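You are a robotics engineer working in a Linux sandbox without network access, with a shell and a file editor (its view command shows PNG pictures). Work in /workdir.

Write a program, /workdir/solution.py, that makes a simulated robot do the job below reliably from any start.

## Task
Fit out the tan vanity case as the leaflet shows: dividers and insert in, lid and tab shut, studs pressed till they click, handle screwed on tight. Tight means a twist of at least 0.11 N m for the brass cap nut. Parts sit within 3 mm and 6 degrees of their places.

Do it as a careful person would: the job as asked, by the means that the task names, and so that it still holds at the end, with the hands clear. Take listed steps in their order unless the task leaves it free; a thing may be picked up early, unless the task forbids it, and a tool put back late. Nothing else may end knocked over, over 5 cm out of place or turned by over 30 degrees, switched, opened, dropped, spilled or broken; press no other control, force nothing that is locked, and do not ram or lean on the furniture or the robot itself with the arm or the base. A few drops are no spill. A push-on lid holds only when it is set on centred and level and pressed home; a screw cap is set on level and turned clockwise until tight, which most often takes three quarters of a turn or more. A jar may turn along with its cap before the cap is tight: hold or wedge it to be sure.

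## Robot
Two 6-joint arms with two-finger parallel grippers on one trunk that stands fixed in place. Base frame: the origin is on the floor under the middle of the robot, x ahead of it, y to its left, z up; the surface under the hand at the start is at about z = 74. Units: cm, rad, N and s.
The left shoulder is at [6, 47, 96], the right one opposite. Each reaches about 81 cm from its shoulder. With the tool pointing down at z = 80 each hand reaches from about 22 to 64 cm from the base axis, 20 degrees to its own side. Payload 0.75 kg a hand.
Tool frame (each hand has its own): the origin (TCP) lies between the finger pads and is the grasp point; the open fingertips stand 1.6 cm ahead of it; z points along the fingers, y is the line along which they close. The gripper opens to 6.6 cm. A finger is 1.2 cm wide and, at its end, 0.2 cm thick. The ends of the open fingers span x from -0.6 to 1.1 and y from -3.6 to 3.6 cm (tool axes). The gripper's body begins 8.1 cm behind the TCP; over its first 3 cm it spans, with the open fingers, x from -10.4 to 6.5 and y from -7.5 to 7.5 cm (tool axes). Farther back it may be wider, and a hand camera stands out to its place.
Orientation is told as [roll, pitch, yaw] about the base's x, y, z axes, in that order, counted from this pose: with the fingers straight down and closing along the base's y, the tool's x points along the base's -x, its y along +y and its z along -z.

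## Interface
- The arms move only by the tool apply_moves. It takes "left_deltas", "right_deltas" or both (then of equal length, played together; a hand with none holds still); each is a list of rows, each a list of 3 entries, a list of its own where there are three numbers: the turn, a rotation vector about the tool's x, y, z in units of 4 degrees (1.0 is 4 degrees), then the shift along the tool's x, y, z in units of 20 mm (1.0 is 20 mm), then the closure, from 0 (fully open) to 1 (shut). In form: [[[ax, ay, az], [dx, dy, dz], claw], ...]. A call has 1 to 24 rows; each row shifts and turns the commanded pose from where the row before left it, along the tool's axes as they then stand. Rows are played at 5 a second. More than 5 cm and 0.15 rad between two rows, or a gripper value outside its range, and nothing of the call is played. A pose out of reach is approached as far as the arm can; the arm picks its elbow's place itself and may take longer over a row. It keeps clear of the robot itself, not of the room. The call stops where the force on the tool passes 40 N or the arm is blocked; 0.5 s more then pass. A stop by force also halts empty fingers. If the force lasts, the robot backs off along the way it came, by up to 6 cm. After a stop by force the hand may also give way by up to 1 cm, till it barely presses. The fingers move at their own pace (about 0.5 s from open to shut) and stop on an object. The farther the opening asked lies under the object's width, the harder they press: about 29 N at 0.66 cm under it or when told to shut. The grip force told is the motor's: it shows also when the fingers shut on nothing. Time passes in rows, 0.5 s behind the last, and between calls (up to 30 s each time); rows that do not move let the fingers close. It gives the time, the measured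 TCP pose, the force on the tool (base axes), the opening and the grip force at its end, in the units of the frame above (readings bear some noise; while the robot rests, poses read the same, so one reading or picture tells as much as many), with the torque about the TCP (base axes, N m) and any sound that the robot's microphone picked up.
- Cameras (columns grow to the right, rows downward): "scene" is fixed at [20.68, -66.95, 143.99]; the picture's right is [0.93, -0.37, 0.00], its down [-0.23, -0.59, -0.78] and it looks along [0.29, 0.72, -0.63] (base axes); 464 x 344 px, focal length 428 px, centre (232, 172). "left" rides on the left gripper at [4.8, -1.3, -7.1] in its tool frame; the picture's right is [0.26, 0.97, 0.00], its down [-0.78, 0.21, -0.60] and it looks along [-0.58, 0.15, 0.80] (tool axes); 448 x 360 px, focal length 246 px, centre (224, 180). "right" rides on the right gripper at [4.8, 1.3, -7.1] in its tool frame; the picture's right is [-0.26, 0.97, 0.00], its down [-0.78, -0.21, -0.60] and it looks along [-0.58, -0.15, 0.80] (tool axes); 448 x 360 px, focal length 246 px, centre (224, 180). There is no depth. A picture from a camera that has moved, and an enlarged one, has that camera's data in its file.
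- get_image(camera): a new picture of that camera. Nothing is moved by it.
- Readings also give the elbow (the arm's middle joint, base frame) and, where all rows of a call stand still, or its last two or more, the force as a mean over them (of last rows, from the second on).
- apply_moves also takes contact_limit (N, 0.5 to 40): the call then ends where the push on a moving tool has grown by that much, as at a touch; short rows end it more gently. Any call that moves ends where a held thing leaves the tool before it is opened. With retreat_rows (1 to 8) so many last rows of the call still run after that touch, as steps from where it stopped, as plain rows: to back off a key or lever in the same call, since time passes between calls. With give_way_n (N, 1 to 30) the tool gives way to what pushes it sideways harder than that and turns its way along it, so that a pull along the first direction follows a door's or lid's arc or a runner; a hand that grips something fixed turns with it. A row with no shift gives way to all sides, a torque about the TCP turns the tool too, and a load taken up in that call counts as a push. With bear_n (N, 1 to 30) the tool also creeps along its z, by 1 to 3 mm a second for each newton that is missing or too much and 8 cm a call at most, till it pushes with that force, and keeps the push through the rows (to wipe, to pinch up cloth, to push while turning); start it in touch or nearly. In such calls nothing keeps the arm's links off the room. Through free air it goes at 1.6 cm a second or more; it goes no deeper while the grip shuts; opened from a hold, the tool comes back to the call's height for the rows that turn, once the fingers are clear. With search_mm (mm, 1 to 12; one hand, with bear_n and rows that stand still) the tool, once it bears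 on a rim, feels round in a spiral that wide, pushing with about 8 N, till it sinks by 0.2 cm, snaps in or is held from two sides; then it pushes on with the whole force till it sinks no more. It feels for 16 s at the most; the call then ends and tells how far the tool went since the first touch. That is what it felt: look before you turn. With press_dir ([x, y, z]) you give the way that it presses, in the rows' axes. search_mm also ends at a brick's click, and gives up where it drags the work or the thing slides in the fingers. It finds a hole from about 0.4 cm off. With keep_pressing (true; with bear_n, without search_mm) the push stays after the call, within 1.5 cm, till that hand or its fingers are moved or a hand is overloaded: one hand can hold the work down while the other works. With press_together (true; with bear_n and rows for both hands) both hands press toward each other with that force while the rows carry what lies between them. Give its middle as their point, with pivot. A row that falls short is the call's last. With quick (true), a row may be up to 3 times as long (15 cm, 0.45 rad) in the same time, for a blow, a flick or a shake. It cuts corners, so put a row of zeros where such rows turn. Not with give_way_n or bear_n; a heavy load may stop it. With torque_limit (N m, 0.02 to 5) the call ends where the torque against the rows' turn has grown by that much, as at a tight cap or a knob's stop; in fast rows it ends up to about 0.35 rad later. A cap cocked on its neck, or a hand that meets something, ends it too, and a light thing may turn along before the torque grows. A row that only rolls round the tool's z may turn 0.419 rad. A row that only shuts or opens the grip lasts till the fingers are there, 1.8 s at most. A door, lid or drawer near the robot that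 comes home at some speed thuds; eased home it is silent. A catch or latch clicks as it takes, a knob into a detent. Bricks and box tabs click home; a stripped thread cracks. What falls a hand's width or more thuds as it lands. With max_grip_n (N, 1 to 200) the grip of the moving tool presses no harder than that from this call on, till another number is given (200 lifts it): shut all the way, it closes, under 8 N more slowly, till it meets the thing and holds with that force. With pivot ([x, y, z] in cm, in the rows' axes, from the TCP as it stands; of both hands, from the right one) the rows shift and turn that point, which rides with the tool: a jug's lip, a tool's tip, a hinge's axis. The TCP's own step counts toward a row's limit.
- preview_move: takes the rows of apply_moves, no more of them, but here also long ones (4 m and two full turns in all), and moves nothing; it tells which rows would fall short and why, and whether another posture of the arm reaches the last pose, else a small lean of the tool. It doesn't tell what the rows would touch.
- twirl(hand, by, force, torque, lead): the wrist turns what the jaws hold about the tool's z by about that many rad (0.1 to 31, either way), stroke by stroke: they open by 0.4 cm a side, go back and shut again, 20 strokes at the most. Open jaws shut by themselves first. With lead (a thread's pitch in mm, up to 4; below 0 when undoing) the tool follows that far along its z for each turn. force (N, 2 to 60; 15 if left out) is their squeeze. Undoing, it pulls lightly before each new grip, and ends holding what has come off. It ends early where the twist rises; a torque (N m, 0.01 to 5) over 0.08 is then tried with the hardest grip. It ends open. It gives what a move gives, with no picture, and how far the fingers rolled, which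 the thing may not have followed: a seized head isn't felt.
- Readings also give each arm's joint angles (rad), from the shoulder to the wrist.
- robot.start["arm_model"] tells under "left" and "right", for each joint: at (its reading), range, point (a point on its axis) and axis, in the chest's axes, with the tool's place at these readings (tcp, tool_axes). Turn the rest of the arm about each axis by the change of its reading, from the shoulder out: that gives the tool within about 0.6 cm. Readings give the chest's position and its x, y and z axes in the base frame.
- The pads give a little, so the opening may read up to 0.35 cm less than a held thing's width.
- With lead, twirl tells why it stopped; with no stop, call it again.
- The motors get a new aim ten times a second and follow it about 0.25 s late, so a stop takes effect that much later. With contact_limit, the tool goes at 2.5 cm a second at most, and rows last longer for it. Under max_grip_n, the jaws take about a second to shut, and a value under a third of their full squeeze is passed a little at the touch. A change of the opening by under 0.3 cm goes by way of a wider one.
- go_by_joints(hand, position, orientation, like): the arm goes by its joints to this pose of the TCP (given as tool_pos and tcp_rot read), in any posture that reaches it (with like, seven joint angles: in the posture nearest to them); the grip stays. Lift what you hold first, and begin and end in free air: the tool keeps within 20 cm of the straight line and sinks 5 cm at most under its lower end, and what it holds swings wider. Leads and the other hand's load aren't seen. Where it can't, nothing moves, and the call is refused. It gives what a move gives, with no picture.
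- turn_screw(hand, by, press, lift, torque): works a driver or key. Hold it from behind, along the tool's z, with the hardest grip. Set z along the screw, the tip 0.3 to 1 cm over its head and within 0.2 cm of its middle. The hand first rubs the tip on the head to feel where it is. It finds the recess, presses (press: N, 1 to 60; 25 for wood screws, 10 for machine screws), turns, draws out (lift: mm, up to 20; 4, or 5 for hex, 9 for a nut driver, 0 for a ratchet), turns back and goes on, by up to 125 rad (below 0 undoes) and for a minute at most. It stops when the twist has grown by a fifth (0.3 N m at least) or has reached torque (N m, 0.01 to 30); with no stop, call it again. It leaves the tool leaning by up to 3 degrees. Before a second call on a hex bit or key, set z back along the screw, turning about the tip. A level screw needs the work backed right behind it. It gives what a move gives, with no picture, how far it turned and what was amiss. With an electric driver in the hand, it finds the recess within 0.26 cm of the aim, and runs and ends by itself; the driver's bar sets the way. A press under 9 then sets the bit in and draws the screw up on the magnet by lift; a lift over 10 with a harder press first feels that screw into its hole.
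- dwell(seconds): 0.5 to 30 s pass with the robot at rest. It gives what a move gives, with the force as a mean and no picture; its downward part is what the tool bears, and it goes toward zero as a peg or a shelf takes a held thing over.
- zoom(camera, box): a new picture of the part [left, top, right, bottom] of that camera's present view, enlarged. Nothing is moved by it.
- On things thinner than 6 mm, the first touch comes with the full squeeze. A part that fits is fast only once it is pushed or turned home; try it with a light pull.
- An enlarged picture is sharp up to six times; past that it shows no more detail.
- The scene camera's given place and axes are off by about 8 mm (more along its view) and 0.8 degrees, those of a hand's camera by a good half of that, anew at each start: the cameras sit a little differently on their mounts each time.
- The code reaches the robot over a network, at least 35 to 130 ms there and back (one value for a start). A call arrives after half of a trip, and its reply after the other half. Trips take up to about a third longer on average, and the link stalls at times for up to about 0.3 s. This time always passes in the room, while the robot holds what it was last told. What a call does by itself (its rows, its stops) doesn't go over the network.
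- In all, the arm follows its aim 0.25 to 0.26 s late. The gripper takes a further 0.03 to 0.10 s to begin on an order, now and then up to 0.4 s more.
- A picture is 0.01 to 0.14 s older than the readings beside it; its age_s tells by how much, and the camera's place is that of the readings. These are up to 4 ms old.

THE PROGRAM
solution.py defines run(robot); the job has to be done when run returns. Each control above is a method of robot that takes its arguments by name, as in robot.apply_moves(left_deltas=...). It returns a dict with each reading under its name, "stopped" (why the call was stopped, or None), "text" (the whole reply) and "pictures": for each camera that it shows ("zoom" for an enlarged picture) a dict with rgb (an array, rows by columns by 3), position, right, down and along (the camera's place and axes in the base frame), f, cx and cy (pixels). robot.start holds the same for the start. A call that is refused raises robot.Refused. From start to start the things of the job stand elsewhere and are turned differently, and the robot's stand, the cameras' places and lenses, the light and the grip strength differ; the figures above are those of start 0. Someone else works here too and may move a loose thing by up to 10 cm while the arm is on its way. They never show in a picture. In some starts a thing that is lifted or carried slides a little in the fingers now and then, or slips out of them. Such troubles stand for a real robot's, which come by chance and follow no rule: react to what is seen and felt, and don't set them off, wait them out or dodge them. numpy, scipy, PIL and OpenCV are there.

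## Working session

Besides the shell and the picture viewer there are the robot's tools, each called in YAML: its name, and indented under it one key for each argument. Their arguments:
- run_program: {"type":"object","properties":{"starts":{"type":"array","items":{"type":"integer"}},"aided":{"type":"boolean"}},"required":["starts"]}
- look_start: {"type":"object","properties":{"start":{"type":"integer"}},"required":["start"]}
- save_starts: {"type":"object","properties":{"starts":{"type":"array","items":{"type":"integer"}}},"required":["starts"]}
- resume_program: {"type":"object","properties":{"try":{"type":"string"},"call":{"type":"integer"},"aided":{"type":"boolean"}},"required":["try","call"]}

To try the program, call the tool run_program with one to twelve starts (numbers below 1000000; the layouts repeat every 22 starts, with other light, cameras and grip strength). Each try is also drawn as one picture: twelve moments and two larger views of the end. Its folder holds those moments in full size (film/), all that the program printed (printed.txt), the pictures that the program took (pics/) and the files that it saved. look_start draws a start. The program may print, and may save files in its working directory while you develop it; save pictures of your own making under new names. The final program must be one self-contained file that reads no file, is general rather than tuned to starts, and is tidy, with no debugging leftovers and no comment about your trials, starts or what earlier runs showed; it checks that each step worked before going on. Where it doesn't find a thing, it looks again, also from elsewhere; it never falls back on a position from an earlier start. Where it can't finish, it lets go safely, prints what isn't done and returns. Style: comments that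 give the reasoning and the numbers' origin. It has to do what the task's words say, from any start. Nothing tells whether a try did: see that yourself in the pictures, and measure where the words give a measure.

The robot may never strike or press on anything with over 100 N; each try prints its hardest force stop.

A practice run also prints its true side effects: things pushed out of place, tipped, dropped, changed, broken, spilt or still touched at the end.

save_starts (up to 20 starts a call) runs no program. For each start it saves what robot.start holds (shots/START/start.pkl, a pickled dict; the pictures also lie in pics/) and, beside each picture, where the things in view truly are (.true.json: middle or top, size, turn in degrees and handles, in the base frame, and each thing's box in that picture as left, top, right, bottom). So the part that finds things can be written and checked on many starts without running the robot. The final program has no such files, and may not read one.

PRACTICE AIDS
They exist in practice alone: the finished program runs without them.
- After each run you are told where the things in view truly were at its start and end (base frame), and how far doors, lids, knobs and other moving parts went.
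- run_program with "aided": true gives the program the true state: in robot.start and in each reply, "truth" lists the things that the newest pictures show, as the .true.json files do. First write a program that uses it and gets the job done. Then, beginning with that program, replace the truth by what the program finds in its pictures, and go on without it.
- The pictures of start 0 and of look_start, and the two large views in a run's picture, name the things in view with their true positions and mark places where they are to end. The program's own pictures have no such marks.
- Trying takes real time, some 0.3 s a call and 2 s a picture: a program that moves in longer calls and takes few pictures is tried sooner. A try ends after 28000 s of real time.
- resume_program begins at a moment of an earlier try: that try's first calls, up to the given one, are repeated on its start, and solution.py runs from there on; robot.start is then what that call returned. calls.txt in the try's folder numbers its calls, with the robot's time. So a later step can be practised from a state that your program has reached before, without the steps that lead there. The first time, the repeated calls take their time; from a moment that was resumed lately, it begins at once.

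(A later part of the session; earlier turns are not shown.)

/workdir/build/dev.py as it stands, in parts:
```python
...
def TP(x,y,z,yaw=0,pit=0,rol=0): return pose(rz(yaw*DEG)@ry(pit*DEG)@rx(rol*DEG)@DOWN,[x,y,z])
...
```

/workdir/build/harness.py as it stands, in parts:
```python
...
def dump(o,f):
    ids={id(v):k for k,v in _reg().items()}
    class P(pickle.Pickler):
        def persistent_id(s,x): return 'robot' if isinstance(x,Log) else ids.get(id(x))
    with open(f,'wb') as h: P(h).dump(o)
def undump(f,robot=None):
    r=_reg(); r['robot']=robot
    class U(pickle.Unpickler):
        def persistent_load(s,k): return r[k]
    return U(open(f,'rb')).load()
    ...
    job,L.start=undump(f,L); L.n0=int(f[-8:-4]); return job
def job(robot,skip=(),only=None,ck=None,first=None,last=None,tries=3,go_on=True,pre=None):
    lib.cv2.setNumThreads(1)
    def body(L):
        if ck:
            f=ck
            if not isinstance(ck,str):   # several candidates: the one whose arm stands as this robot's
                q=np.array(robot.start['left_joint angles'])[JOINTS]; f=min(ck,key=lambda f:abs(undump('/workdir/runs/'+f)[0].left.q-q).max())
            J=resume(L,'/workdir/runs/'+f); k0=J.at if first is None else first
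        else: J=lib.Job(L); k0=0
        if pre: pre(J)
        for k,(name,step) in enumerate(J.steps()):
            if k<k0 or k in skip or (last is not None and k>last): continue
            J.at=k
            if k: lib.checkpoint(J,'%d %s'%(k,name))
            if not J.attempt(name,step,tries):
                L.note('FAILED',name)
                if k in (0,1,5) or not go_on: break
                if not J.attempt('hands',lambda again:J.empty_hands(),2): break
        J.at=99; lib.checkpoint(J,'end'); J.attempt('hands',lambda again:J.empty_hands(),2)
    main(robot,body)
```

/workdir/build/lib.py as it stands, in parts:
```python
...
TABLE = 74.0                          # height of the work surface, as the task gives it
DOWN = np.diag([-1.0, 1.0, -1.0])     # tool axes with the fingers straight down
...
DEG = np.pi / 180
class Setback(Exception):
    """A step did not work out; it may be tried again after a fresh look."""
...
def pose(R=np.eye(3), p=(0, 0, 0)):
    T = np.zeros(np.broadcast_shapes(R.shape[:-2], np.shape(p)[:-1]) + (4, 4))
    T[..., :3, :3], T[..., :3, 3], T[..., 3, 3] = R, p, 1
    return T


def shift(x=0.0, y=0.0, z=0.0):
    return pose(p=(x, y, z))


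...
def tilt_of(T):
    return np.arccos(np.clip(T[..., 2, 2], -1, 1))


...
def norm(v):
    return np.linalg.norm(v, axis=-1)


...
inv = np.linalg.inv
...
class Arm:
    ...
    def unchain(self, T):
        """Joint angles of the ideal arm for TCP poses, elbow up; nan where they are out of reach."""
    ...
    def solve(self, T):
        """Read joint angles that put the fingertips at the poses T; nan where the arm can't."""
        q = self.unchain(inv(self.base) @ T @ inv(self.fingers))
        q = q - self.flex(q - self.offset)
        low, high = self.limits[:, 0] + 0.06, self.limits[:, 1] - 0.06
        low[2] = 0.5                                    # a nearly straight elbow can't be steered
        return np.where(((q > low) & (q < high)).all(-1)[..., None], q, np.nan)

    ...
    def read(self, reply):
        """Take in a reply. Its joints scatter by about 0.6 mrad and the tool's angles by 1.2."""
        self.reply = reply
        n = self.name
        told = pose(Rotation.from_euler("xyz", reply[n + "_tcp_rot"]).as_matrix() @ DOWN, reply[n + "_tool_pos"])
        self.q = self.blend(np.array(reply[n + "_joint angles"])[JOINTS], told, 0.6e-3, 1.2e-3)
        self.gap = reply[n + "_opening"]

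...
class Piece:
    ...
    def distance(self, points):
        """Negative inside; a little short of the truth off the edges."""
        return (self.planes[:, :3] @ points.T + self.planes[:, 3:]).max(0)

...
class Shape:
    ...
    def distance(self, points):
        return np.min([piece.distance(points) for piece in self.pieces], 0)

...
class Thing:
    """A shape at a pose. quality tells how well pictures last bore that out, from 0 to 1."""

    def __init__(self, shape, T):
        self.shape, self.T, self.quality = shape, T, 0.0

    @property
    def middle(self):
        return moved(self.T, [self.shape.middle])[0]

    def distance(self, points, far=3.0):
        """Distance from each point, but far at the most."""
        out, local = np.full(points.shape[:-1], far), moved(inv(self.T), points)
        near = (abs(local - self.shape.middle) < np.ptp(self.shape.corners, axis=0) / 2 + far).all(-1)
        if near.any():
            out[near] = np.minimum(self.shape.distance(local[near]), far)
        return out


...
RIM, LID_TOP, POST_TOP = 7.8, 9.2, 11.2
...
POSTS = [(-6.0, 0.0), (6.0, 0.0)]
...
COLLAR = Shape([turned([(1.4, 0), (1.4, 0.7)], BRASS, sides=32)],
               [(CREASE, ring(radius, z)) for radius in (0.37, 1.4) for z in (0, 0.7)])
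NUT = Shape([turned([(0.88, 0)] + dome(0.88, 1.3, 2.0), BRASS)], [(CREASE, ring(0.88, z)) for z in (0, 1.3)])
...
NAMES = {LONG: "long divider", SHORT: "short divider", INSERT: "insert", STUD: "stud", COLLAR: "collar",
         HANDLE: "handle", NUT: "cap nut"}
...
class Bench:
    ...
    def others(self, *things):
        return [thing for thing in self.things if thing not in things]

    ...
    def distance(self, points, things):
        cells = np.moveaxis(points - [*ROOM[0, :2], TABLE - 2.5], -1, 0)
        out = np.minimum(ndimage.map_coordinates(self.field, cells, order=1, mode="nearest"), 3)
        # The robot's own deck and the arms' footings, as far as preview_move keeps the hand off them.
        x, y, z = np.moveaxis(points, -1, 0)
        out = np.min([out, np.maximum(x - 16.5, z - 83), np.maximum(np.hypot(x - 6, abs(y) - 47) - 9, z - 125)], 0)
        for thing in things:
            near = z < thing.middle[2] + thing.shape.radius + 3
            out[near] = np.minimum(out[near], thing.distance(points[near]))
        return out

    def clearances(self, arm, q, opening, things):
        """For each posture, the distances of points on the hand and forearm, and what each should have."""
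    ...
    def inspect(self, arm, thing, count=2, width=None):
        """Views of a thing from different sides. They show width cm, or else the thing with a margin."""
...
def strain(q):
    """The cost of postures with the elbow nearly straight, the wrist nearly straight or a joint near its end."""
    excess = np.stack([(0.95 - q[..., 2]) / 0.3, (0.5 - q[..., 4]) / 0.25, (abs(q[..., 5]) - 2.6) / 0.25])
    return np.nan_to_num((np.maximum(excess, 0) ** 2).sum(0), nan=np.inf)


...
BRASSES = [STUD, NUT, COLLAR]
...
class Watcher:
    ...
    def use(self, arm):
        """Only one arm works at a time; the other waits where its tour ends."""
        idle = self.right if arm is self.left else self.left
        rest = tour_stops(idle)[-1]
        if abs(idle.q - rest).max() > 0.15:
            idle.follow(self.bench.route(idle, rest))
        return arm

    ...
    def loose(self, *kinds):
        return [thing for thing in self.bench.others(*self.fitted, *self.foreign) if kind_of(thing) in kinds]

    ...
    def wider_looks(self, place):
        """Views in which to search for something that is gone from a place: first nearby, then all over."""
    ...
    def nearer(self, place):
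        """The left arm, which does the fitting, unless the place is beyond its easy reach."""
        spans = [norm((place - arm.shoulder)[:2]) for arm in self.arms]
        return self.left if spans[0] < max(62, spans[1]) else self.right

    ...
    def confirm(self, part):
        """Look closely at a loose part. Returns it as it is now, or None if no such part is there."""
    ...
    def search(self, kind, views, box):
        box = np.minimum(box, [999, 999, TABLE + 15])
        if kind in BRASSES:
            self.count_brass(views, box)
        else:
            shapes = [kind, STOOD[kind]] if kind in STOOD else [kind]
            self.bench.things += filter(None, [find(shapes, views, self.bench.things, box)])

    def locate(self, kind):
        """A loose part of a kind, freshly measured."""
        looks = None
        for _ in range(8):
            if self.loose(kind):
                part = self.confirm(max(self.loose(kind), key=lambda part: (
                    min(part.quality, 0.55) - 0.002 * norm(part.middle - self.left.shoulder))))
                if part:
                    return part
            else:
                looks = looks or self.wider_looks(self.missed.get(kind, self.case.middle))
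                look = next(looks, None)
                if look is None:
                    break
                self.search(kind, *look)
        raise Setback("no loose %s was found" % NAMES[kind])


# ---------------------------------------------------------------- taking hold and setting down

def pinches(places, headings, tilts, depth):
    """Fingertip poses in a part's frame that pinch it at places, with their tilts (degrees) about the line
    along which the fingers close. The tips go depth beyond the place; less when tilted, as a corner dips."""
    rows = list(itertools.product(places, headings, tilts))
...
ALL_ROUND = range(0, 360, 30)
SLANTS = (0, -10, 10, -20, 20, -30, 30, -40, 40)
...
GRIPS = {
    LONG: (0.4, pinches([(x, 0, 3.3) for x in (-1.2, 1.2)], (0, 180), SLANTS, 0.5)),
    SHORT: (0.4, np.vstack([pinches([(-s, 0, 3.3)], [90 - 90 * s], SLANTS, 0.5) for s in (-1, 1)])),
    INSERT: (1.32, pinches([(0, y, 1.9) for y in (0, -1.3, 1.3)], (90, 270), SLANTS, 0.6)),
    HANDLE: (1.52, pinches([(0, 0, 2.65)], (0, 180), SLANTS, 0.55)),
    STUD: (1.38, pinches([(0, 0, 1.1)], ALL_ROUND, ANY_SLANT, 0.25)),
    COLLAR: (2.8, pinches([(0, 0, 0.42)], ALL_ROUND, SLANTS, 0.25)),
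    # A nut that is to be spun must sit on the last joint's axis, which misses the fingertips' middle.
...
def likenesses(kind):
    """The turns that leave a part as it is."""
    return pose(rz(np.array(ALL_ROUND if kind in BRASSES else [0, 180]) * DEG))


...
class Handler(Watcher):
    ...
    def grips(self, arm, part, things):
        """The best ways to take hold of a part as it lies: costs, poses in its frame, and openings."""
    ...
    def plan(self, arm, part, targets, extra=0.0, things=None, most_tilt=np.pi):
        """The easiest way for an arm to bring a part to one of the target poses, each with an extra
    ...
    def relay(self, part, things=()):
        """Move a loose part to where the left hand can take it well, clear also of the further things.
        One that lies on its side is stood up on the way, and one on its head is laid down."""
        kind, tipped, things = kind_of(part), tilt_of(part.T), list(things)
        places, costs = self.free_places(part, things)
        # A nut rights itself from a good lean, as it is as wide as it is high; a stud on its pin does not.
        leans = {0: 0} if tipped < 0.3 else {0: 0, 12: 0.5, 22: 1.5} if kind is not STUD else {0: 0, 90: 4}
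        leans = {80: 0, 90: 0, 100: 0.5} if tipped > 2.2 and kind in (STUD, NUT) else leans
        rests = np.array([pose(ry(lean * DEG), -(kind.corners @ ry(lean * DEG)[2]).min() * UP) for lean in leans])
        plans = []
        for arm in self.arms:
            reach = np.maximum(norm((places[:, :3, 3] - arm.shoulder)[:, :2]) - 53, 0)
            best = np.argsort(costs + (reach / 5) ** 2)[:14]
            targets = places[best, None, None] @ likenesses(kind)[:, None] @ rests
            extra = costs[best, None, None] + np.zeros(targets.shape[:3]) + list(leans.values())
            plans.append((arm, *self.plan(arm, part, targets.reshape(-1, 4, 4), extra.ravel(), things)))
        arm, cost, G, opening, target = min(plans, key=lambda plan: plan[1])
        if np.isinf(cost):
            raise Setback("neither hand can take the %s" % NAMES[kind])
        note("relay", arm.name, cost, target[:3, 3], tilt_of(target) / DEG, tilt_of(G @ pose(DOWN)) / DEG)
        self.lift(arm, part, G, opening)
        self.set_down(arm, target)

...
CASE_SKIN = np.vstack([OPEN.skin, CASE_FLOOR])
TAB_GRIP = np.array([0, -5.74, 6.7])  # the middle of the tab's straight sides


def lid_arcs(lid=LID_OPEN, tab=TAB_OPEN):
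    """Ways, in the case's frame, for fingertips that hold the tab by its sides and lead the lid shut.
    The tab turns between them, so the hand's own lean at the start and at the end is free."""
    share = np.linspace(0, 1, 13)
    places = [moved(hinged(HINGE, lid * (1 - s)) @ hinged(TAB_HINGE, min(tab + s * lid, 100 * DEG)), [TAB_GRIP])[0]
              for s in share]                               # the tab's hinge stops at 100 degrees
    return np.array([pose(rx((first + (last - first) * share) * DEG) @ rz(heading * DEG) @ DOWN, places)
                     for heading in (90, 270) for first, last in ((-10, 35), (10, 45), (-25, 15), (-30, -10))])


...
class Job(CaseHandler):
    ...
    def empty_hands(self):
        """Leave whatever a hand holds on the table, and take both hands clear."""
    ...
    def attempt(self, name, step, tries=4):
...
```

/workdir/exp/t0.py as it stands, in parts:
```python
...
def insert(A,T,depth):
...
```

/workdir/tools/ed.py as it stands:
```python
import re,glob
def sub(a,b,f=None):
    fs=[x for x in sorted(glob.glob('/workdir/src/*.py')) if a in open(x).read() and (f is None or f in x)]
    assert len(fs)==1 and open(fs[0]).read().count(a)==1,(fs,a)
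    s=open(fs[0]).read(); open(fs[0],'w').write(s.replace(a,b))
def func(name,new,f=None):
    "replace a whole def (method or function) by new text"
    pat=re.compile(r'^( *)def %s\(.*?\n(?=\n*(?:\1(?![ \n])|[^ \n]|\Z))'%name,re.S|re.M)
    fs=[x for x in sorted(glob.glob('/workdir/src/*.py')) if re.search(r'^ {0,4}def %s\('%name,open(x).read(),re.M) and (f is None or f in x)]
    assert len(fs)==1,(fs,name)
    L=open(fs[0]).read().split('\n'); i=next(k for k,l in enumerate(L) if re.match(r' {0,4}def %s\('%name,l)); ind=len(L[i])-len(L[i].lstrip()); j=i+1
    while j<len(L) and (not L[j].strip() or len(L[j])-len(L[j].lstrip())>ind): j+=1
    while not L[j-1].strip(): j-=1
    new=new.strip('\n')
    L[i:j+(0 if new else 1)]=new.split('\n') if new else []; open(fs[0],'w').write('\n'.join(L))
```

```bash
cd /workdir; python - <<'E'
import sys; sys.path.insert(0,'/workdir/tools')
from ed import *
sub("- 9, z - 125)], 0)","- 9, z - 112)], 0)")
sub("for heading in (90, 270) for first, last in ((-10, 35), (10, 45), (-25, 15), (-30, -10))])",
    "for heading in (90, 270) for first, last in LID_LEANS])")
sub('''TAB_GRIP = np.array([0, -5.74, 6.7])  # the middle of the tab's straight sides
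''','''TAB_GRIP = np.array([0, -5.74, 6.7])  # the middle of the tab's straight sides
LID_LEANS = [(-10, 35), (10, 45), (-25, 15), (0, 10), (-30, -10)]
''')
sub("COLLAR: (2.8, pinches([(0, 0, 0.42)], ALL_ROUND, SLANTS, 0.25)),","COLLAR: (2.8, pinches([(0, 0, 0.42)], ALL_ROUND, SLANTS + (-48, 48), 0.25)),")
E
tools/fk 0 6 9 11; cd build; python - <<'E'
from dev import *
def why(J,arm,T,op,things):
    q=arm.solve(T)
    if np.isnan(q).any(): return 'nan '+str(arm.unchain(inv(arm.base)@T@inv(arm.fingers)))
    d,w=J.bench.clearances(arm,q[None],op,things); r=((d+.3)/(w+.3))[0]; return 'q%s room %.2f pt %d'%(q,r.min(),r.argmin())
J,_=undump('/workdir/tmp/fk_8_capnut2.pkl'); A=J.left
for z in (75,78.5,86,90):
    print(z,[(r,round(float(strain(A.solve(TP(6+r*.7071,47-r*.7071,z)))),1)) for r in (26,28,30,32,34,52,54,56,57,58,59,60,61)])
p=J.loose(NUT)[-1]
print(J.plan(A,p,J.case.T@shift(*POSTS[1],POST_TOP)@likenesses(NUT),most_tilt=DEG)[0])
c,G,o=J.grips(A,p,J.bench.others(p)); print(c,tilt_of(G@pose(DOWN))/DEG)
for k in range(0,12,2): print(why(J,A,J.case.T@shift(*POSTS[1],POST_TOP)@GRIPS[NUT][1][k],2.5,J.bench.things))
J,_=undump('/workdir/tmp/fk_9_collar2.pkl'); A=J.left; p=J.loose(COLLAR)[0]
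for G in GRIPS[COLLAR][1]:
    w=why(J,A,p.T@G,3.5,J.bench.others(p))
    if w[0]=='q': print(round(tilt_of(G@pose(DOWN))/DEG),w,why(J,A,shift(z=2)@p.T@G,3.5,J.bench.others(p)))
E
```

```text
029_start6 stan divi 2 divi 2 inse 0 lid tab stud 0 stud 0 stud 2 stud 3 coll 0 coll 0 hand 0 cap  0 cap  1 | 814 s, cpu 12
collar 2: neither hand can take the collar
028_start11 divi 2 divi 2 inse 0 lid tab stud 0 stud 1 stud 2 stud 3 coll 1 coll inf hand 0 cap  0 cap  0 | 736 s, cpu 9
cap nut 2: neither hand can take the cap nut
028_start0 stan l1 divi 2 divi 2 inse 0 lid tab stud 2 stud inf r1 0 stud inf r2 0 stud 1 coll 1 coll inf r2 1 hand 1 cap  inf r1 0 cap  inf | 923 s, cpu 14
028_start9 stan divi 2 divi 2 inse 0 lid tab stud 0 stud 0 stud 0 stud 3 coll 0 coll 8 l10 1 hand 2 cap  0 cap  inf r7 0 | 914 s, cpu 12
75 [(26, 0.2), (28, 0.1), (30, 0.0), (32, 0.0), (34, 0.0), (52, 0.0), (54, 0.0), (56, 0.0), (57, 0.1), (58, 0.3), (59, 1.0), (60, inf), (61, inf)]
78.5 [(26, 0.0), (28, 0.0), (30, 0.0), (32, 0.0), (34, 0.0), (52, 0.0), (54, 0.0), (56, 0.0), (57, 0.1), (58, 0.4), (59, 1.2), (60, inf), (61, inf)]
86 [(26, 0.0), (28, 0.0), (30, 0.0), (32, 0.0), (34, 0.0), (52, 0.0), (54, 0.0), (56, 0.1), (57, 0.4), (58, 1.1), (59, inf), (60, inf), (61, inf)]
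90 [(26, 0.0), (28, 0.0), (30, 0.0), (32, 0.0), (34, 0.0), (52, 0.0), (54, 0.0), (56, 0.4), (57, 1.1), (58, inf), (59, inf), (60, inf), (61, inf)]
5.685404478190389e-06
[0.   0.   0.   0.   0.   0.   0.   0.   0.   0.   0.1  0.44 0.44 0.45 0.45 0.45 0.46 0.46 0.46 0.46 0.46 0.68 0.82 0.87 0.89 0.89 0.9  0.9  0.91 0.91 0.91 0.91 0.92 0.92 1.09 1.11] [ 0.  0.  0.  0.  0.  0.  0.  0.  0.  0.  0. 10. 10. 10. 10. 10. 10. 10. 10. 10. 10. 10. 10. 10. 20. 20. 20. 20. 20. 20. 20. 20. 20. 20. 10. 10.]
q[ 0.91  0.1   2.13 -0.    0.86 -2.43] room 2.54 pt 5
q[ 0.91  0.1   2.13 -0.    0.86 -1.38] room 1.77 pt 9
q[ 0.91  0.1   2.13 -0.    0.86 -0.33] room 1.91 pt 7
q[ 0.91  0.1   2.13 -0.    0.86  0.71] room 2.54 pt 5
q[ 0.91  0.1   2.13 -0.    0.86  1.76] room 1.91 pt 37
q[ 0.91  0.1   2.13 -0.    0.86  2.81] room 1.77 pt 39
48 q[ 0.34  1.16  0.88  0.87  0.63 -1.32] room -0.31 pt 116 q[ 0.34  1.11  0.9   0.85  0.65 -1.29] room 0.13 pt 142
40 q[ 0.48  1.08  0.95  0.02  0.43 -0.09] room 0.71 pt 3 q[ 0.48  1.04  0.96  0.01  0.46 -0.09] room 0.95 pt 104
48 q[ 0.47  1.04  1.12  0.13  0.17 -0.2 ] room -0.11 pt 66 q[ 0.47  1.    1.13  0.1   0.2  -0.17] room 0.65 pt 104
48 q[ 0.62  1.13  0.92 -0.94  0.57  1.25] room 0.74 pt 3 q[ 0.62  1.09  0.93 -0.91  0.59  1.22] room 1.98 pt 123
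48 q[0.33 1.15 0.9  0.9  0.62 1.78] room -0.39 pt 61 q[0.33 1.11 0.93 0.87 0.64 1.82] room -0.04 pt 119
48 q[0.47 1.04 1.15 0.16 0.14 2.91] room -0.18 pt 61 q[0.47 0.99 1.16 0.12 0.17 2.95] room 0.10 pt 108
48 q[ 0.62  1.13  0.94 -0.97  0.56 -1.85] room -0.05 pt 61 q[ 0.62  1.09  0.96 -0.94  0.58 -1.89] room 1.49 pt 61
```

```bash
cd /workdir; tools/o 029_start5 0 140 | cut -c1-220 | head -30; ls runs/029_start5 | head -40; cat tools/sum
```

```text
#74 105s level [-0.43 -7.03 1.31] [-0 0 -0 -0]
#74 105s level [-0.09 4.25 1.34] [0.03 0.05 -0.04 -0.13 0.01 -0.01 0.05 -0.02 -0.02 -0.01 -0.02 0.03]
#74 105s ===== 1 standing the case within reach cpu 46
#74 105s case move inf 0.58 Ca[48 24 77.93] y180.0 t0 (true [44.9 18.1 77.9] y84.0 t0) [0 -5.22 5.3]
#78 142s case 0.60 [0.06 -0.15 -0.04 0.03 -0.02 0.07] Ca[45.27 18.37 77.92] y83.8 t0 (true [44.9 18.1 77.9] y84.0 t0)
#80 145s hover 0.66 [-0.31 0.15 0.01 0.03 0.08 -0.03] Ca[45.24 18.39 77.92] y83.7 t0 (true [44.9 18.1 77.9] y84.0 t0)
#85 151s settle 3 [0.15 -0.52 1.28 -0.2 -0.53 0]
#86 152s grip 0.46
#92 172s down [0.17 -0.03 0.29] [0.2, 0.8, -1.4]
#93 172s down [0.2 0.04 0.03] [2.0, 0.5, 0.7]
#100 185s case 0.53 [2.24 -0.31 -0.4 0.06 0.09 0.06] Ca[47.82 23.98 77.88] y179.6 t0 (true [47.4 23.8 77.9] y179.0 t0)
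#100 185s ===== 2 the long divider cpu 49
#112 210s confirm 0.62 Lo[47.57 39.62 76.79] y2.0 t0 (true [47.1 39.4 76.8] y2.0 t0)
#112 210s fetch 0.03 0.00
#114 212s hover 0.41 [0.2 -0.11 -0.14 -0.1 0.16 0] Lo[47.59 39.62 76.78] y2.0 t0 (true [47.1 39.4 76.8] y2.0 t0)
#118 216s settle 2 [-0.51 0.38 -0.46 0.04 -1.02 0.16]
#119 218s grip 0.26
#122 223s hold [0.44 0.35] [-0.02 -0.05 0.06 -0.07 -0.05 -0.08] Lo[47.81 24.12 85.85] y-0.3 t4 (true [47.3 23.9 85.8] y0.0 t4)
#122 223s case 0.70 [-0.22 -0.14 0.28 0.01 0.03 -0.22] Ca[47.8 23.97 77.91] y179.4 t0 (true [47.4 23.8 77.9] y179.0 t0)
#123 224s settle 0 [0.16 -0.03 -1.25 -0.12 -0.05 -0.05]
#124 227s worked [1.21 0.53 1.06 -0.04 0.03 0.25] [0.9, -0.3, 1.4]
#125 227s hold [0.41 0.35] [0.02 -0.04 0.04 -0.04 0.04 0.06] Lo[47.92 24.18 82.82] y-0.4 t4 (true [47.5 24 82.8] y-1.0 t4)
#126 229s worked [0.29 0.06 -0.17 -0.01 0.08 0.2] [2.0, -0.7, 2.4]
#126 229s settle 0 [0.32 0.02 -0.16 -0.01 0.08 0.2]
#127 231s worked [0.19 -0.41 0.72 -0.03 -0.02 -0.02] [2.3, -0.2, 2.4]
#128 231s hold [0.34 0.28] [0.01 -0.03 0 0.03 0.01 -0] Lo[47.84 24.11 80.1] y-0.7 t4 (true [47.4 23.9 80.1] y-1.0 t4)
#135 243s case 0.59 [0.08 0.32 0.31 0.16 0.07 0.09] Ca[47.81 23.99 77.94] y179.5 t0 (true [47.4 23.8 77.9] y179.0 t0)
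#135 243s sits [0.51 0.5 0.04 0.04 0.12 0.13] [-0.1 -0.46 -0.77] 0.26 Lo[47.79 23.95 76.66] y-0.5 t0 (true [47.4 23.7 76.7] y-1.0 t0)
#135 243s ===== 3 the short divider cpu 51
#139 252s confirm 0.54 Sh[47.71 35.23 76.8] y2.0 t1 (true [47.3 35 76.8] y2.0 t0)
calls.txt
ck_0074.pkl
ck_0100.pkl
ck_0135.pkl
ck_0169.pkl
ck_0219.pkl
ck_0241.pkl
ck_0250.pkl
ck_0276.pkl
ck_0306.pkl
ck_0365.pkl
ck_0397.pkl
ck_0432.pkl
ck_0465.pkl
ck_0490.pkl
ck_0649.pkl
ck_0756.pkl
film
film.png
log.pkl
out.txt
pics
printed.txt
solution.py
#!/bin/bash
# tools/sum NNN : setbacks and ends of all tries of a run
for d in $(ls -dv /workdir/runs/$1_*); do echo "-- $(basename $d) $(tail -1 $d/out.txt) pecks $(grep -c ' peck' $d/out.txt) relays $(grep -c ' relay' $d/out.txt)"; awk '/^#/{n=$1} !/^#/||/FAILED|stopped/{print n,$0}' $d/out.txt | sed 's/  */ /g; s/ (the readings.*//' | cut -c1-150; done
```

```bash
cd /workdir; python - <<'E'
import sys; sys.path.insert(0,'/workdir/tools')
from ed import *
func('locate','''    def locate(self, kind):
        """A loose part of a kind, freshly measured."""
        def merit(part):
            # One that strayed onto the case is in the way. One that has given trouble waits, as does one that
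            # seems to lie on its side: other brass things pass for that most easily.
            astray = part.middle[2] > TABLE + 4 and self.case.distance(part.middle[None])[0] < 2.5
            return (min(part.quality, 0.55) - 0.002 * norm(part.middle - self.left.shoulder) + 0.5 * astray
                    - 0.1 * part.troubles - 0.15 * (0.3 < tilt_of(part.T) < 2.8))

        looks = None
        for _ in range(8):
            if self.loose(kind):
                part = self.confirm(max(self.loose(kind), key=merit))
                if part:
                    return part
            else:
                looks = looks or self.wider_looks(self.missed.get(kind, self.case.middle))
                look = next(looks, None)
                if look is None:
                    break
                self.search(kind, *look)
        raise Setback("no loose %s was found" % NAMES[kind])
''')
sub("        self.shape, self.T, self.quality = shape, T, 0.0\n","        self.shape, self.T = shape, T\n")
sub('''    """A shape at a pose. quality tells how well pictures last bore that out, from 0 to 1."""
''','''    """A shape at a pose."""
    quality = 0.0                     # how well pictures last bore that out, from 0 to 1
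    troubles = 0                      # how often it could not be taken
''')
sub('''        if np.isinf(cost):
            raise Setback("neither hand''','''        if np.isinf(cost):
            part.troubles += 1
            raise Setback("neither hand''')
s=open('build/harness.py').read()
s=s.replace("go_on=True,pre=None):","go_on=True,pre=None,post=None):").replace("J.attempt('hands',lambda again:J.empty_hands(),2)\n    main","J.attempt('hands',lambda again:J.empty_hands(),2)\n        if post: post(J,L)\n    main")
s+='''
def leftovers(J,L):
    for k,p in enumerate(J.loose(*BRASSES)[:3]):
        if p in J.bench.things and p.middle[1]<-10 and tilt_of(p.T)>.5:
            views=J.bench.inspect(J.use(J.nearer(p.middle)),p); dump((views,J.bench.things,p,L.truth),'left_%d.pkl'%k)
'''
open('build/harness.py','w').write(s)
E
tools/fk 3 10 && tools/dev "tries=3,go_on=True,post=harness.leftovers,pre=lambda J:setattr(harness.lib,'TWIST_TEST',[(0,10,18),(10,10,10),(15,15,15),(6,12,20)][S%4])"
```

```text
029_start10 stan l2 divi 2 divi 3 inse 0 lid tab stud 0 stud 0 stud 3 stud inf r1 0 coll 1 coll 0 hand 0 cap  0 cap  inf r1 0 | 936 s, cpu 14
029_start3 stan divi 2 divi 2 inse 0 lid tab stud 0 stud 0 stud 0 stud inf r2 0 coll inf r1 1 coll inf r1 1 hand 0 cap  inf r0 0 cap  inf r1 0 | 1056 s, cpu 14
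/workdir/frozen/044358
```

run_program:
  starts: [0,1,2,3,4,7,8,11]
  aided: true

```text
start 0: the program ran to its end; ended at 1832 s after 1085 calls; force stops 0; side effects: none; picture: runs/031_start0/film.png
truly, at the start (base frame, cm): tan vanity case middle [52.2, 9.4, 77.9], turned 72.0 degrees; long divider middle [52.7, 27.9, 76.8], turned 9.0 degrees; short divider middle [53.4, 23.5, 76.8], turned 9.0 degrees; cream jewellery insert middle [35.5, 4.2, 75.3], turned 95.0 degrees; leather handle middle [32.0, 23.1, 75.5], turned -106.0 degrees; brass handle collar middle [52.2, -14.2, 75.3], turned 59.0 degrees; brass handle collar middle [29.8, -8.1, 74.3], turned 56.0 degrees; brass cap nut middle [53.4, -23.4, 74.9], turned 177.0 degrees; brass cap nut middle [35.8, -24.2, 75.0], turned 75.0 degrees; brass corner stud middle [53.8, -25.8, 74.8], turned -50.0 degrees; brass corner stud middle [46.2, -24.7, 74.8], turned -14.0 degrees; brass corner stud middle [62.2, -17.1, 74.8], turned 111.0 degrees; brass corner stud middle [28.5, -14.4, 74.8], turned -176.0 degrees; closing tab middle [43.4, 12.3, 94.7], turned to 85.0 degrees (shut 0.0, open 100.0); vanity case lid middle [45.1, 11.7, 87.1], turned to 102.0 degrees (shut 0.0, open 102.0); divider stand middle [53.1, 25.7, 75.0], turned -81.0 degrees
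truly, at the end (base frame, cm): tan vanity case middle [32.8, 27.6, 77.9], turned 51.0 degrees; leather handle middle [32.8, 27.6, 85.4], turned 50.0 degrees; brass handle collar middle [36.5, 32.2, 83.6], turned 72.0 degrees; brass handle collar middle [28.9, 23.0, 83.6], turned 75.0 degrees; brass cap nut middle [36.6, 32.3, 85.3], turned 171.0 degrees; brass cap nut middle [29.0, 22.9, 85.3], turned -31.0 degrees; brass corner stud middle [34.3, 36.0, 83.5], turned -140.0 degrees; brass corner stud middle [24.9, 24.4, 83.5], turned -15.0 degrees; brass corner stud middle [40.7, 30.8, 83.5], turned -40.0 degrees; brass corner stud middle [31.3, 19.2, 83.5], turned -151.0 degrees; brass bearing middle [57.5, -33.5, 74.8], turned -90.0 degrees; brass bearing middle [57.5, -40.5, 74.8], turned -90.0 degrees; roller cheek middle [48.5, -33.5, 76.3], turned -90.0 degrees; roller cheek middle [48.5, -40.5, 76.3], turned -90.0 degrees; fittings board middle [45.9, -13.5, 74.5], turned -85.0 degrees; vanity case lid middle [32.8, 27.6, 82.5], turned to -0.0 degrees (shut 0.0, open 102.0)
truly, parts that move: closing tab turns from 0 (shut) to 100 (open) degrees: 85 at the start, 0 to 100 on the way, 0 at the end; vanity case lid turns from 0 (shut) to 102 (open) degrees: 102 at the start, -0 to 102 on the way, -0 at the end

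start 1: the program ran to its end; ended at 1818 s after 1107 calls; force stops 0; side effects: none; picture: runs/031_start1/film.png
truly, at the start (base frame, cm): tan vanity case middle [45.5, 17.0, 77.9], turned 0.0 degrees; long divider middle [34.1, 35.4, 76.8], turned 12.0 degrees; short divider middle [35.0, 31.1, 76.8], turned 12.0 degrees; cream jewellery insert middle [29.2, 17.8, 75.3], turned -93.0 degrees; leather handle middle [47.7, 36.1, 75.5], turned 106.0 degrees; brass handle collar middle [45.9, 6.2, 74.3], turned -87.0 degrees; brass handle collar middle [62.1, -6.8, 74.3], turned 107.0 degrees; brass cap nut middle [38.4, 7.7, 75.0], turned -131.0 degrees; brass cap nut middle [36.8, 2.5, 74.9], turned -6.0 degrees; brass corner stud middle [43.1, -17.9, 74.8], turned -157.0 degrees; brass corner stud middle [64.0, 13.7, 74.8], turned 123.0 degrees; closing tab middle [45.5, 26.2, 94.7], turned to 85.0 degrees (shut 0.0, open 100.0); vanity case lid middle [45.5, 24.5, 87.1], turned to 102.0 degrees (shut 0.0, open 102.0); fittings board middle [40.5, -4.5, 74.5], turned -90.0 degrees; roller cheek middle [43.5, -23.5, 76.3], turned -90.0 degrees; white paint trough middle [28.7, -29.5, 75.5], turned -90.0 degrees
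truly, at the end (base frame, cm): tan vanity case middle [51.4, 25.9, 77.9], turned -104.0 degrees; leather handle middle [51.5, 25.9, 85.4], turned -104.0 degrees; brass handle collar middle [52.9, 31.7, 83.6], turned -53.0 degrees; brass handle collar middle [50.0, 20.0, 83.6], turned -144.0 degrees; brass cap nut middle [52.9, 31.7, 85.3], turned -141.0 degrees; brass cap nut middle [50.0, 20.1, 85.3], turned 145.0 degrees; brass corner stud middle [45.6, 19.6, 83.5], turned 123.0 degrees; brass corner stud middle [57.2, 32.2, 83.5], turned 31.0 degrees; brass corner stud middle [49.2, 34.2, 83.5], turned -171.0 degrees; brass bearing middle [52.5, -30.5, 74.8], turned -90.0 degrees; roller cheek middle [43.5, -30.5, 76.3], turned -90.0 degrees; brass bearing middle [52.5, -23.5, 74.8], turned -90.0 degrees; roller cheek middle [43.5, -23.5, 76.3], turned -90.0 degrees; roller base middle [41.2, -43.0, 78.0], turned -90.0 degrees; leaflet middle [70.9, -43.0, 87.3], turned -90.0 degrees; white paint trough middle [28.7, -29.5, 75.5], turned -90.0 degrees
truly, parts that move: closing tab turns from 0 (shut) to 100 (open) degrees: 85 at the start, 0 to 100 on the way, 0 at the end; vanity case lid turns from 0 (shut) to 102 (open) degrees: 102 at the start, -0 to 102 on the way, -0 at the end

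start 2: the program ran to its end; ended at 2233 s after 1344 calls; force stops 0; side effects: none; picture: runs/031_start2/film.png
truly, at the start (base frame, cm): tan vanity case middle [53.7, 24.3, 77.9], turned 171.0 degrees; long divider middle [46.6, 52.6, 76.8], turned -12.0 degrees; short divider middle [45.7, 48.3, 76.8], turned -12.0 degrees; cream jewellery insert middle [36.3, 17.7, 75.3], turned -87.0 degrees; leather handle middle [35.5, 41.1, 75.5], turned -176.0 degrees; brass handle collar middle [42.1, -14.1, 74.3], turned 0.0 degrees; brass handle collar middle [35.6, -10.8, 74.3], turned -170.0 degrees; brass cap nut middle [59.4, -5.4, 75.0], turned -53.0 degrees; brass cap nut middle [47.7, -12.1, 75.0], turned 6.0 degrees; brass corner stud middle [52.6, 37.7, 74.8], turned 116.0 degrees; brass corner stud middle [27.4, -4.3, 74.8], turned 60.0 degrees; closing tab middle [52.3, 15.2, 94.7], turned to 85.0 degrees (shut 0.0, open 100.0); vanity case lid middle [52.6, 16.9, 87.1], turned to 102.0 degrees (shut 0.0, open 102.0); white paint trough middle [33.7, -24.5, 75.5], turned -90.0 degrees; roller cheek middle [48.5, -18.5, 76.3], turned -90.0 degrees; fittings board middle [45.5, 0.5, 74.5], turned -90.0 degrees
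truly, at the end (base frame, cm): tan vanity case middle [51.6, 27.5, 77.9], turned -178.0 degrees; leather handle middle [51.6, 27.6, 85.4], turned -178.0 degrees; brass handle collar middle [57.6, 27.7, 83.6], turned -145.0 degrees; brass cap nut middle [57.6, 27.8, 85.3], turned 40.0 degrees; brass cap nut middle [45.6, 27.3, 85.3], turned -52.0 degrees; brass corner stud middle [39.2, 19.8, 74.7], turned -90.0 degrees; brass corner stud middle [43.9, 31.4, 83.5], turned -147.0 degrees; brass corner stud middle [58.9, 31.9, 83.5], turned 100.0 degrees; brass corner stud middle [59.2, 23.7, 83.5], turned 155.0 degrees; brass bearing middle [57.5, -25.4, 74.8], turned -91.0 degrees; brass bearing middle [57.5, -18.5, 74.8], turned -90.0 degrees; roller cheek middle [48.5, -25.5, 76.3], turned -90.0 degrees; roller cheek middle [48.5, -18.5, 76.3], turned -90.0 degrees; roller base middle [46.2, -38.0, 78.0], turned -90.0 degrees; leaflet middle [75.9, -38.0, 87.3], turned -90.0 degrees; white paint trough middle [33.7, -24.5, 75.5], turned -90.0 degrees
truly, parts that move: closing tab turns from 0 (shut) to 100 (open) degrees: 85 at the start, 0 to 100 on the way, 0 at the end; vanity case lid turns from 0 (shut) to 102 (open) degrees: 102 at the start, -0 to 102 on the way, -0 at the end

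start 3: the program ran to its end; ended at 1722 s after 1066 calls; force stops 0; side effects: none; picture: runs/031_start3/film.png
truly, at the start (base frame, cm): tan vanity case middle [54.0, 5.3, 77.9], turned 95.0 degrees; long divider middle [30.8, 26.4, 76.8], turned 19.0 degrees; short divider middle [32.2, 22.2, 76.8], turned 19.0 degrees; cream jewellery insert middle [37.5, 2.6, 75.3], turned -117.0 degrees; leather handle middle [50.4, 23.7, 75.5], turned -4.0 degrees; brass handle collar middle [48.2, -14.2, 75.3], turned -15.0 degrees; brass handle collar middle [31.1, -27.5, 74.3], turned -152.0 degrees; brass cap nut middle [26.9, -15.2, 75.0], turned 175.0 degrees; brass cap nut middle [58.3, -20.9, 75.0], turned 167.0 degrees; brass corner stud middle [24.6, -0.5, 74.8], turned 128.0 degrees; brass corner stud middle [23.0, -4.4, 74.8], turned -76.0 degrees; brass corner stud middle [33.4, 16.6, 74.8], turned -19.0 degrees; brass corner stud middle [55.5, -7.3, 74.8], turned 81.0 degrees; closing tab middle [44.8, 4.5, 94.7], turned to 85.0 degrees (shut 0.0, open 100.0); vanity case lid middle [46.5, 4.6, 87.1], turned to 102.0 degrees (shut 0.0, open 102.0); divider stand middle [31.5, 24.3, 75.0], turned -71.0 degrees
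truly, at the end (base frame, cm): tan vanity case middle [50.8, 36.4, 77.9], turned 8.0 degrees; leather handle middle [50.8, 36.4, 85.4], turned 7.0 degrees; brass handle collar middle [56.8, 37.2, 83.6], turned -120.0 degrees; brass cap nut middle [44.9, 35.6, 85.3], turned -156.0 degrees; brass cap nut middle [56.8, 37.2, 85.3], turned 121.0 degrees; brass corner stud middle [42.8, 39.5, 83.5], turned -159.0 degrees; brass corner stud middle [43.9, 31.4, 83.5], turned -18.0 degrees; brass corner stud middle [58.8, 33.4, 83.5], turned -111.0 degrees; brass bearing middle [52.5, -40.5, 74.8], turned -90.0 degrees; roller cheek middle [43.5, -40.5, 76.3], turned -90.0 degrees; brass bearing middle [52.5, -33.5, 74.8], turned -90.0 degrees; roller cheek middle [43.5, -33.5, 76.3], turned -90.0 degrees; roller base middle [41.2, -53.0, 78.0], turned -90.0 degrees; white paint trough middle [28.7, -39.5, 75.5], turned -90.0 degrees; leaflet middle [70.9, -53.0, 87.3], turned -90.0 degrees; brown oil bottle middle [30.8, 43.3, 77.3], turned -90.0 degrees
truly, parts that move: closing tab turns from 0 (shut) to 100 (open) degrees: 85 at the start, 0 to 100 on the way, 0 at the end; vanity case lid turns from 0 (shut) to 102 (open) degrees: 102 at the start, -0 to 102 on the way, -0 at the end

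start 4: the program ran to its end; ended at 289 s after 155 calls; force stops 0; side effects: none; picture: runs/031_start4/film.png
truly, at the start (base frame, cm): tan vanity case middle [42.4, 1.6, 77.9], turned 77.0 degrees; long divider middle [47.1, 22.8, 76.8], turned 2.0 degrees; short divider middle [47.3, 18.4, 76.8], turned 2.0 degrees; cream jewellery insert middle [28.4, -5.0, 75.3], turned -90.0 degrees; leather handle middle [30.3, 18.1, 75.5], turned -104.0 degrees; brass handle collar middle [59.5, -9.4, 74.3], turned 157.0 degrees; brass handle collar middle [28.5, -35.0, 74.3], turned -88.0 degrees; brass cap nut middle [54.0, -7.4, 75.0], turned -47.0 degrees; brass cap nut middle [24.3, -16.1, 75.0], turned 20.0 degrees; brass corner stud middle [37.4, -13.8, 74.8], turned -72.0 degrees; brass corner stud middle [51.7, -13.8, 74.8], turned -150.0 degrees; closing tab middle [33.4, 3.6, 94.7], turned to 85.0 degrees (shut 0.0, open 100.0); vanity case lid middle [35.1, 3.3, 87.1], turned to 102.0 degrees (shut 0.0, open 102.0); roller cheek middle [43.5, -43.5, 76.3], turned -90.0 degrees; fittings board middle [40.5, -24.5, 74.5], turned -90.0 degrees; divider stand middle [47.2, 20.6, 75.0], turned -88.0 degrees
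truly, at the end (base frame, cm): tan vanity case middle [40.8, 9.8, 77.9], turned 169.0 degrees; long divider middle [47.1, 23.4, 76.8], turned -4.0 degrees; short divider middle [46.7, 19.0, 76.8], turned -4.0 degrees; cream jewellery insert middle [28.4, -5.0, 75.3], turned -90.0 degrees; leather handle middle [30.3, 18.1, 75.5], turned -104.0 degrees; brass handle collar middle [59.5, -9.4, 74.3], turned 157.0 degrees; brass handle collar middle [28.5, -35.0, 74.3], turned -88.0 degrees; brass bearing middle [52.5, -43.5, 74.8], turned -90.0 degrees; roller cheek middle [43.5, -43.5, 76.3], turned -90.0 degrees; brass bearing middle [52.5, -50.5, 74.8], turned -90.0 degrees; roller cheek middle [43.5, -50.5, 76.3], turned -90.0 degrees; fittings board middle [40.5, -24.5, 74.5], turned -90.0 degrees; roller base middle [41.2, -63.0, 78.0], turned -90.0 degrees; white paint trough middle [28.7, -49.5, 75.5], turned -90.0 degrees; brown oil bottle middle [30.8, 33.3, 77.3], turned -90.0 degrees; leaflet middle [70.9, -63.0, 87.3], turned -90.0 degrees
truly, parts that move: closing tab turns from 0 (shut) to 100 (open) degrees: 85 at the start, 85 to 85.2 on the way, 85.2 at the end; vanity case lid turns from 0 (shut) to 102 (open) degrees: 102 at the start, 102 to 102 on the way, 102 at the end

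start 7: the program ran to its end; ended at 145 s after 82 calls; force stops 0; side effects: none; picture: runs/031_start7/film.png
truly, at the start (base frame, cm): tan vanity case middle [61.5, 14.4, 77.9], turned 98.0 degrees; long divider middle [56.2, 43.0, 76.8], turned -38.0 degrees; short divider middle [53.5, 39.5, 76.8], turned -38.0 degrees; cream jewellery insert middle [32.4, 9.7, 75.3], turned -90.0 degrees; leather handle middle [37.4, 31.6, 75.5], turned -68.0 degrees; brass handle collar middle [49.1, -12.2, 75.1], turned -69.0 degrees; brass handle collar middle [41.7, 9.8, 74.3], turned 4.0 degrees; brass cap nut middle [50.2, 11.1, 75.0], turned -139.0 degrees; brass cap nut middle [50.7, -18.4, 75.0], turned 101.0 degrees; brass corner stud middle [32.9, -1.8, 74.8], turned -122.0 degrees; brass corner stud middle [39.5, -18.5, 74.8], turned -111.0 degrees; brass corner stud middle [47.6, 18.1, 74.8], turned 145.0 degrees; brass corner stud middle [40.9, 4.7, 74.8], turned -86.0 degrees; closing tab middle [52.4, 13.1, 94.7], turned to 85.0 degrees (shut 0.0, open 100.0); vanity case lid middle [54.1, 13.3, 87.1], turned to 102.0 degrees (shut 0.0, open 102.0); roller cheek middle [48.5, -23.5, 76.3], turned -90.0 degrees
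truly, at the end (base frame, cm): tan vanity case middle [61.5, 14.4, 77.9], turned 98.0 degrees; long divider middle [56.2, 43.0, 76.8], turned -38.0 degrees; short divider middle [53.5, 39.5, 76.8], turned -38.0 degrees; cream jewellery insert middle [32.4, 9.7, 75.3], turned -90.0 degrees; leather handle middle [37.4, 31.6, 75.5], turned -68.0 degrees; brass handle collar middle [49.1, -12.2, 75.1], turned -69.0 degrees; brass handle collar middle [41.7, 9.8, 74.3], turned 4.0 degrees; brass cap nut middle [50.2, 11.1, 75.0], turned -139.0 degrees; brass cap nut middle [50.7, -18.4, 75.0], turned 101.0 degrees; roller cheek middle [48.5, -23.5, 76.3], turned -90.0 degrees; roller cheek middle [48.5, -30.5, 76.3], turned -90.0 degrees; brass bearing middle [57.5, -23.5, 74.8], turned -90.0 degrees; brass bearing middle [57.5, -30.5, 74.8], turned -90.0 degrees; white paint trough middle [33.7, -29.5, 75.5], turned -90.0 degrees; fittings board middle [51.1, -6.3, 74.5], turned -91.0 degrees; roller base middle [46.2, -43.0, 78.0], turned -90.0 degrees
truly, parts that move: closing tab turns from 0 (shut) to 100 (open) degrees: 85 at the start, 85 to 85 on the way, 85 at the end; vanity case lid turns from 0 (shut) to 102 (open) degrees: 102 at the start, 102 to 102 on the way, 102 at the end

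start 8: the program ran to its end; ended at 2090 s after 1220 calls; force stops 0; side effects: none; picture: runs/031_start8/film.png
truly, at the start (base frame, cm): tan vanity case middle [41.7, 7.8, 77.9], turned -81.0 degrees; long divider middle [42.9, 33.7, 76.8], turned -27.0 degrees; short divider middle [41.0, 29.8, 76.8], turned -27.0 degrees; cream jewellery insert middle [27.5, 2.4, 75.3], turned -94.0 degrees; leather handle middle [33.3, 21.4, 75.5], turned 0.0 degrees; brass handle collar middle [29.8, -21.9, 74.3], turned -21.0 degrees; brass handle collar middle [23.0, -15.8, 74.3], turned 174.0 degrees; brass cap nut middle [57.6, -1.7, 75.0], turned 11.0 degrees; brass cap nut middle [42.7, -17.5, 76.0], turned -10.0 degrees; brass corner stud middle [52.2, -23.9, 74.8], turned -9.0 degrees; brass corner stud middle [55.7, -6.3, 74.8], turned 158.0 degrees; brass corner stud middle [55.9, -17.0, 74.8], turned -154.0 degrees; closing tab middle [50.8, 9.3, 94.7], turned to 85.0 degrees (shut 0.0, open 100.0); vanity case lid middle [49.1, 9.0, 87.1], turned to 102.0 degrees (shut 0.0, open 102.0); fittings board middle [38.5, -13.6, 74.5], turned -90.0 degrees; roller cheek middle [43.5, -33.5, 76.3], turned -90.0 degrees
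truly, at the end (base frame, cm): tan vanity case middle [36.6, 20.5, 77.9], turned 118.0 degrees; leather handle middle [36.6, 20.6, 85.4], turned 118.0 degrees; brass handle collar middle [33.8, 25.7, 83.6], turned 64.0 degrees; brass cap nut middle [33.8, 25.8, 85.3], turned -96.0 degrees; brass corner stud middle [43.7, 15.8, 83.5], turned -164.0 degrees; brass corner stud middle [29.4, 25.2, 83.5], turned 109.0 degrees; brass corner stud middle [36.7, 29.1, 83.5], turned -73.0 degrees; red thumb nut middle [26.0, -66.5, 74.7], turned -90.0 degrees; red thumb nut middle [26.0, -73.5, 74.7], turned -90.0 degrees; black bearing keeper middle [34.5, -66.8, 75.8], turned -90.0 degrees; black bearing keeper middle [34.5, -73.2, 75.8], turned -90.0 degrees; roller parts board middle [42.5, -70.0, 75.0], turned -90.0 degrees; brown oil bottle middle [30.8, 43.3, 77.3], turned -90.0 degrees; white cleaner bottle middle [30.8, 49.3, 77.7], turned -90.0 degrees; vanity case lid middle [36.6, 20.5, 82.5], turned to -0.0 degrees (shut 0.0, open 102.0); grey suede eraser middle [24.8, 46.3, 75.5], turned -94.0 degrees
truly, parts that move: closing tab turns from 0 (shut) to 100 (open) degrees: 85 at the start, 0 to 100 on the way, 0 at the end; vanity case lid turns from 0 (shut) to 102 (open) degrees: 102 at the start, -0 to 102 on the way, -0 at the end

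start 11: the program ran to its end; ended at 1272 s after 790 calls; force stops 0; side effects: none; picture: runs/031_start11/film.png
truly, at the start (base frame, cm): tan vanity case middle [43.6, 23.5, 77.9], turned -94.0 degrees; long divider middle [41.6, 55.2, 76.8], turned -31.0 degrees; short divider middle [39.3, 51.4, 76.8], turned -31.0 degrees; cream jewellery insert middle [29.4, 23.1, 75.3], turned -92.0 degrees; leather handle middle [38.6, 44.4, 75.5], turned -3.0 degrees; brass handle collar middle [52.6, 36.4, 74.3], turned 148.0 degrees; brass handle collar middle [54.8, 24.6, 74.3], turned -155.0 degrees; brass cap nut middle [39.9, 0.4, 76.0], turned 87.0 degrees; brass cap nut middle [23.7, 6.8, 75.0], turned -138.0 degrees; brass corner stud middle [43.4, -6.9, 74.8], turned -13.0 degrees; brass corner stud middle [44.6, 38.1, 74.8], turned 88.0 degrees; closing tab middle [52.8, 22.8, 94.7], turned to 85.0 degrees (shut 0.0, open 100.0); vanity case lid middle [51.0, 23.0, 87.1], turned to 102.0 degrees (shut 0.0, open 102.0); fittings board middle [41.7, 1.2, 74.5], turned -94.0 degrees; roller cheek middle [43.5, -13.5, 76.3], turned -90.0 degrees; divider stand middle [40.5, 53.3, 75.0], turned -121.0 degrees
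truly, at the end (base frame, cm): tan vanity case middle [42.1, 24.2, 77.9], turned -106.0 degrees; leather handle middle [42.1, 24.2, 85.4], turned -106.0 degrees; brass handle collar middle [43.7, 30.0, 83.6], turned 131.0 degrees; brass handle collar middle [40.5, 18.4, 83.6], turned -166.0 degrees; brass cap nut middle [40.5, 18.5, 85.3], turned 49.0 degrees; brass cap nut middle [43.7, 30.0, 85.3], turned -122.0 degrees; brass corner stud middle [48.1, 30.3, 83.5], turned 133.0 degrees; brass corner stud middle [40.2, 32.6, 83.5], turned 73.0 degrees; brass corner stud middle [36.1, 18.1, 83.5], turned 92.0 degrees; brass bearing middle [52.5, -20.5, 74.8], turned -90.0 degrees; brass bearing middle [52.5, -13.5, 74.8], turned -90.0 degrees; roller cheek middle [43.5, -20.5, 76.3], turned -90.0 degrees; roller cheek middle [43.5, -13.5, 76.3], turned -90.0 degrees; roller base middle [41.2, -33.0, 78.0], turned -90.0 degrees; fittings board middle [41.7, 1.2, 74.5], turned -94.0 degrees; leaflet middle [70.9, -33.0, 87.3], turned -90.0 degrees
truly, parts that move: closing tab turns from 0 (shut) to 100 (open) degrees: 85 at the start, 0 to 100 on the way, 0 at the end; vanity case lid turns from 0 (shut) to 102 (open) degrees: 102 at the start, -0 to 102 on the way, -0 at the end
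```

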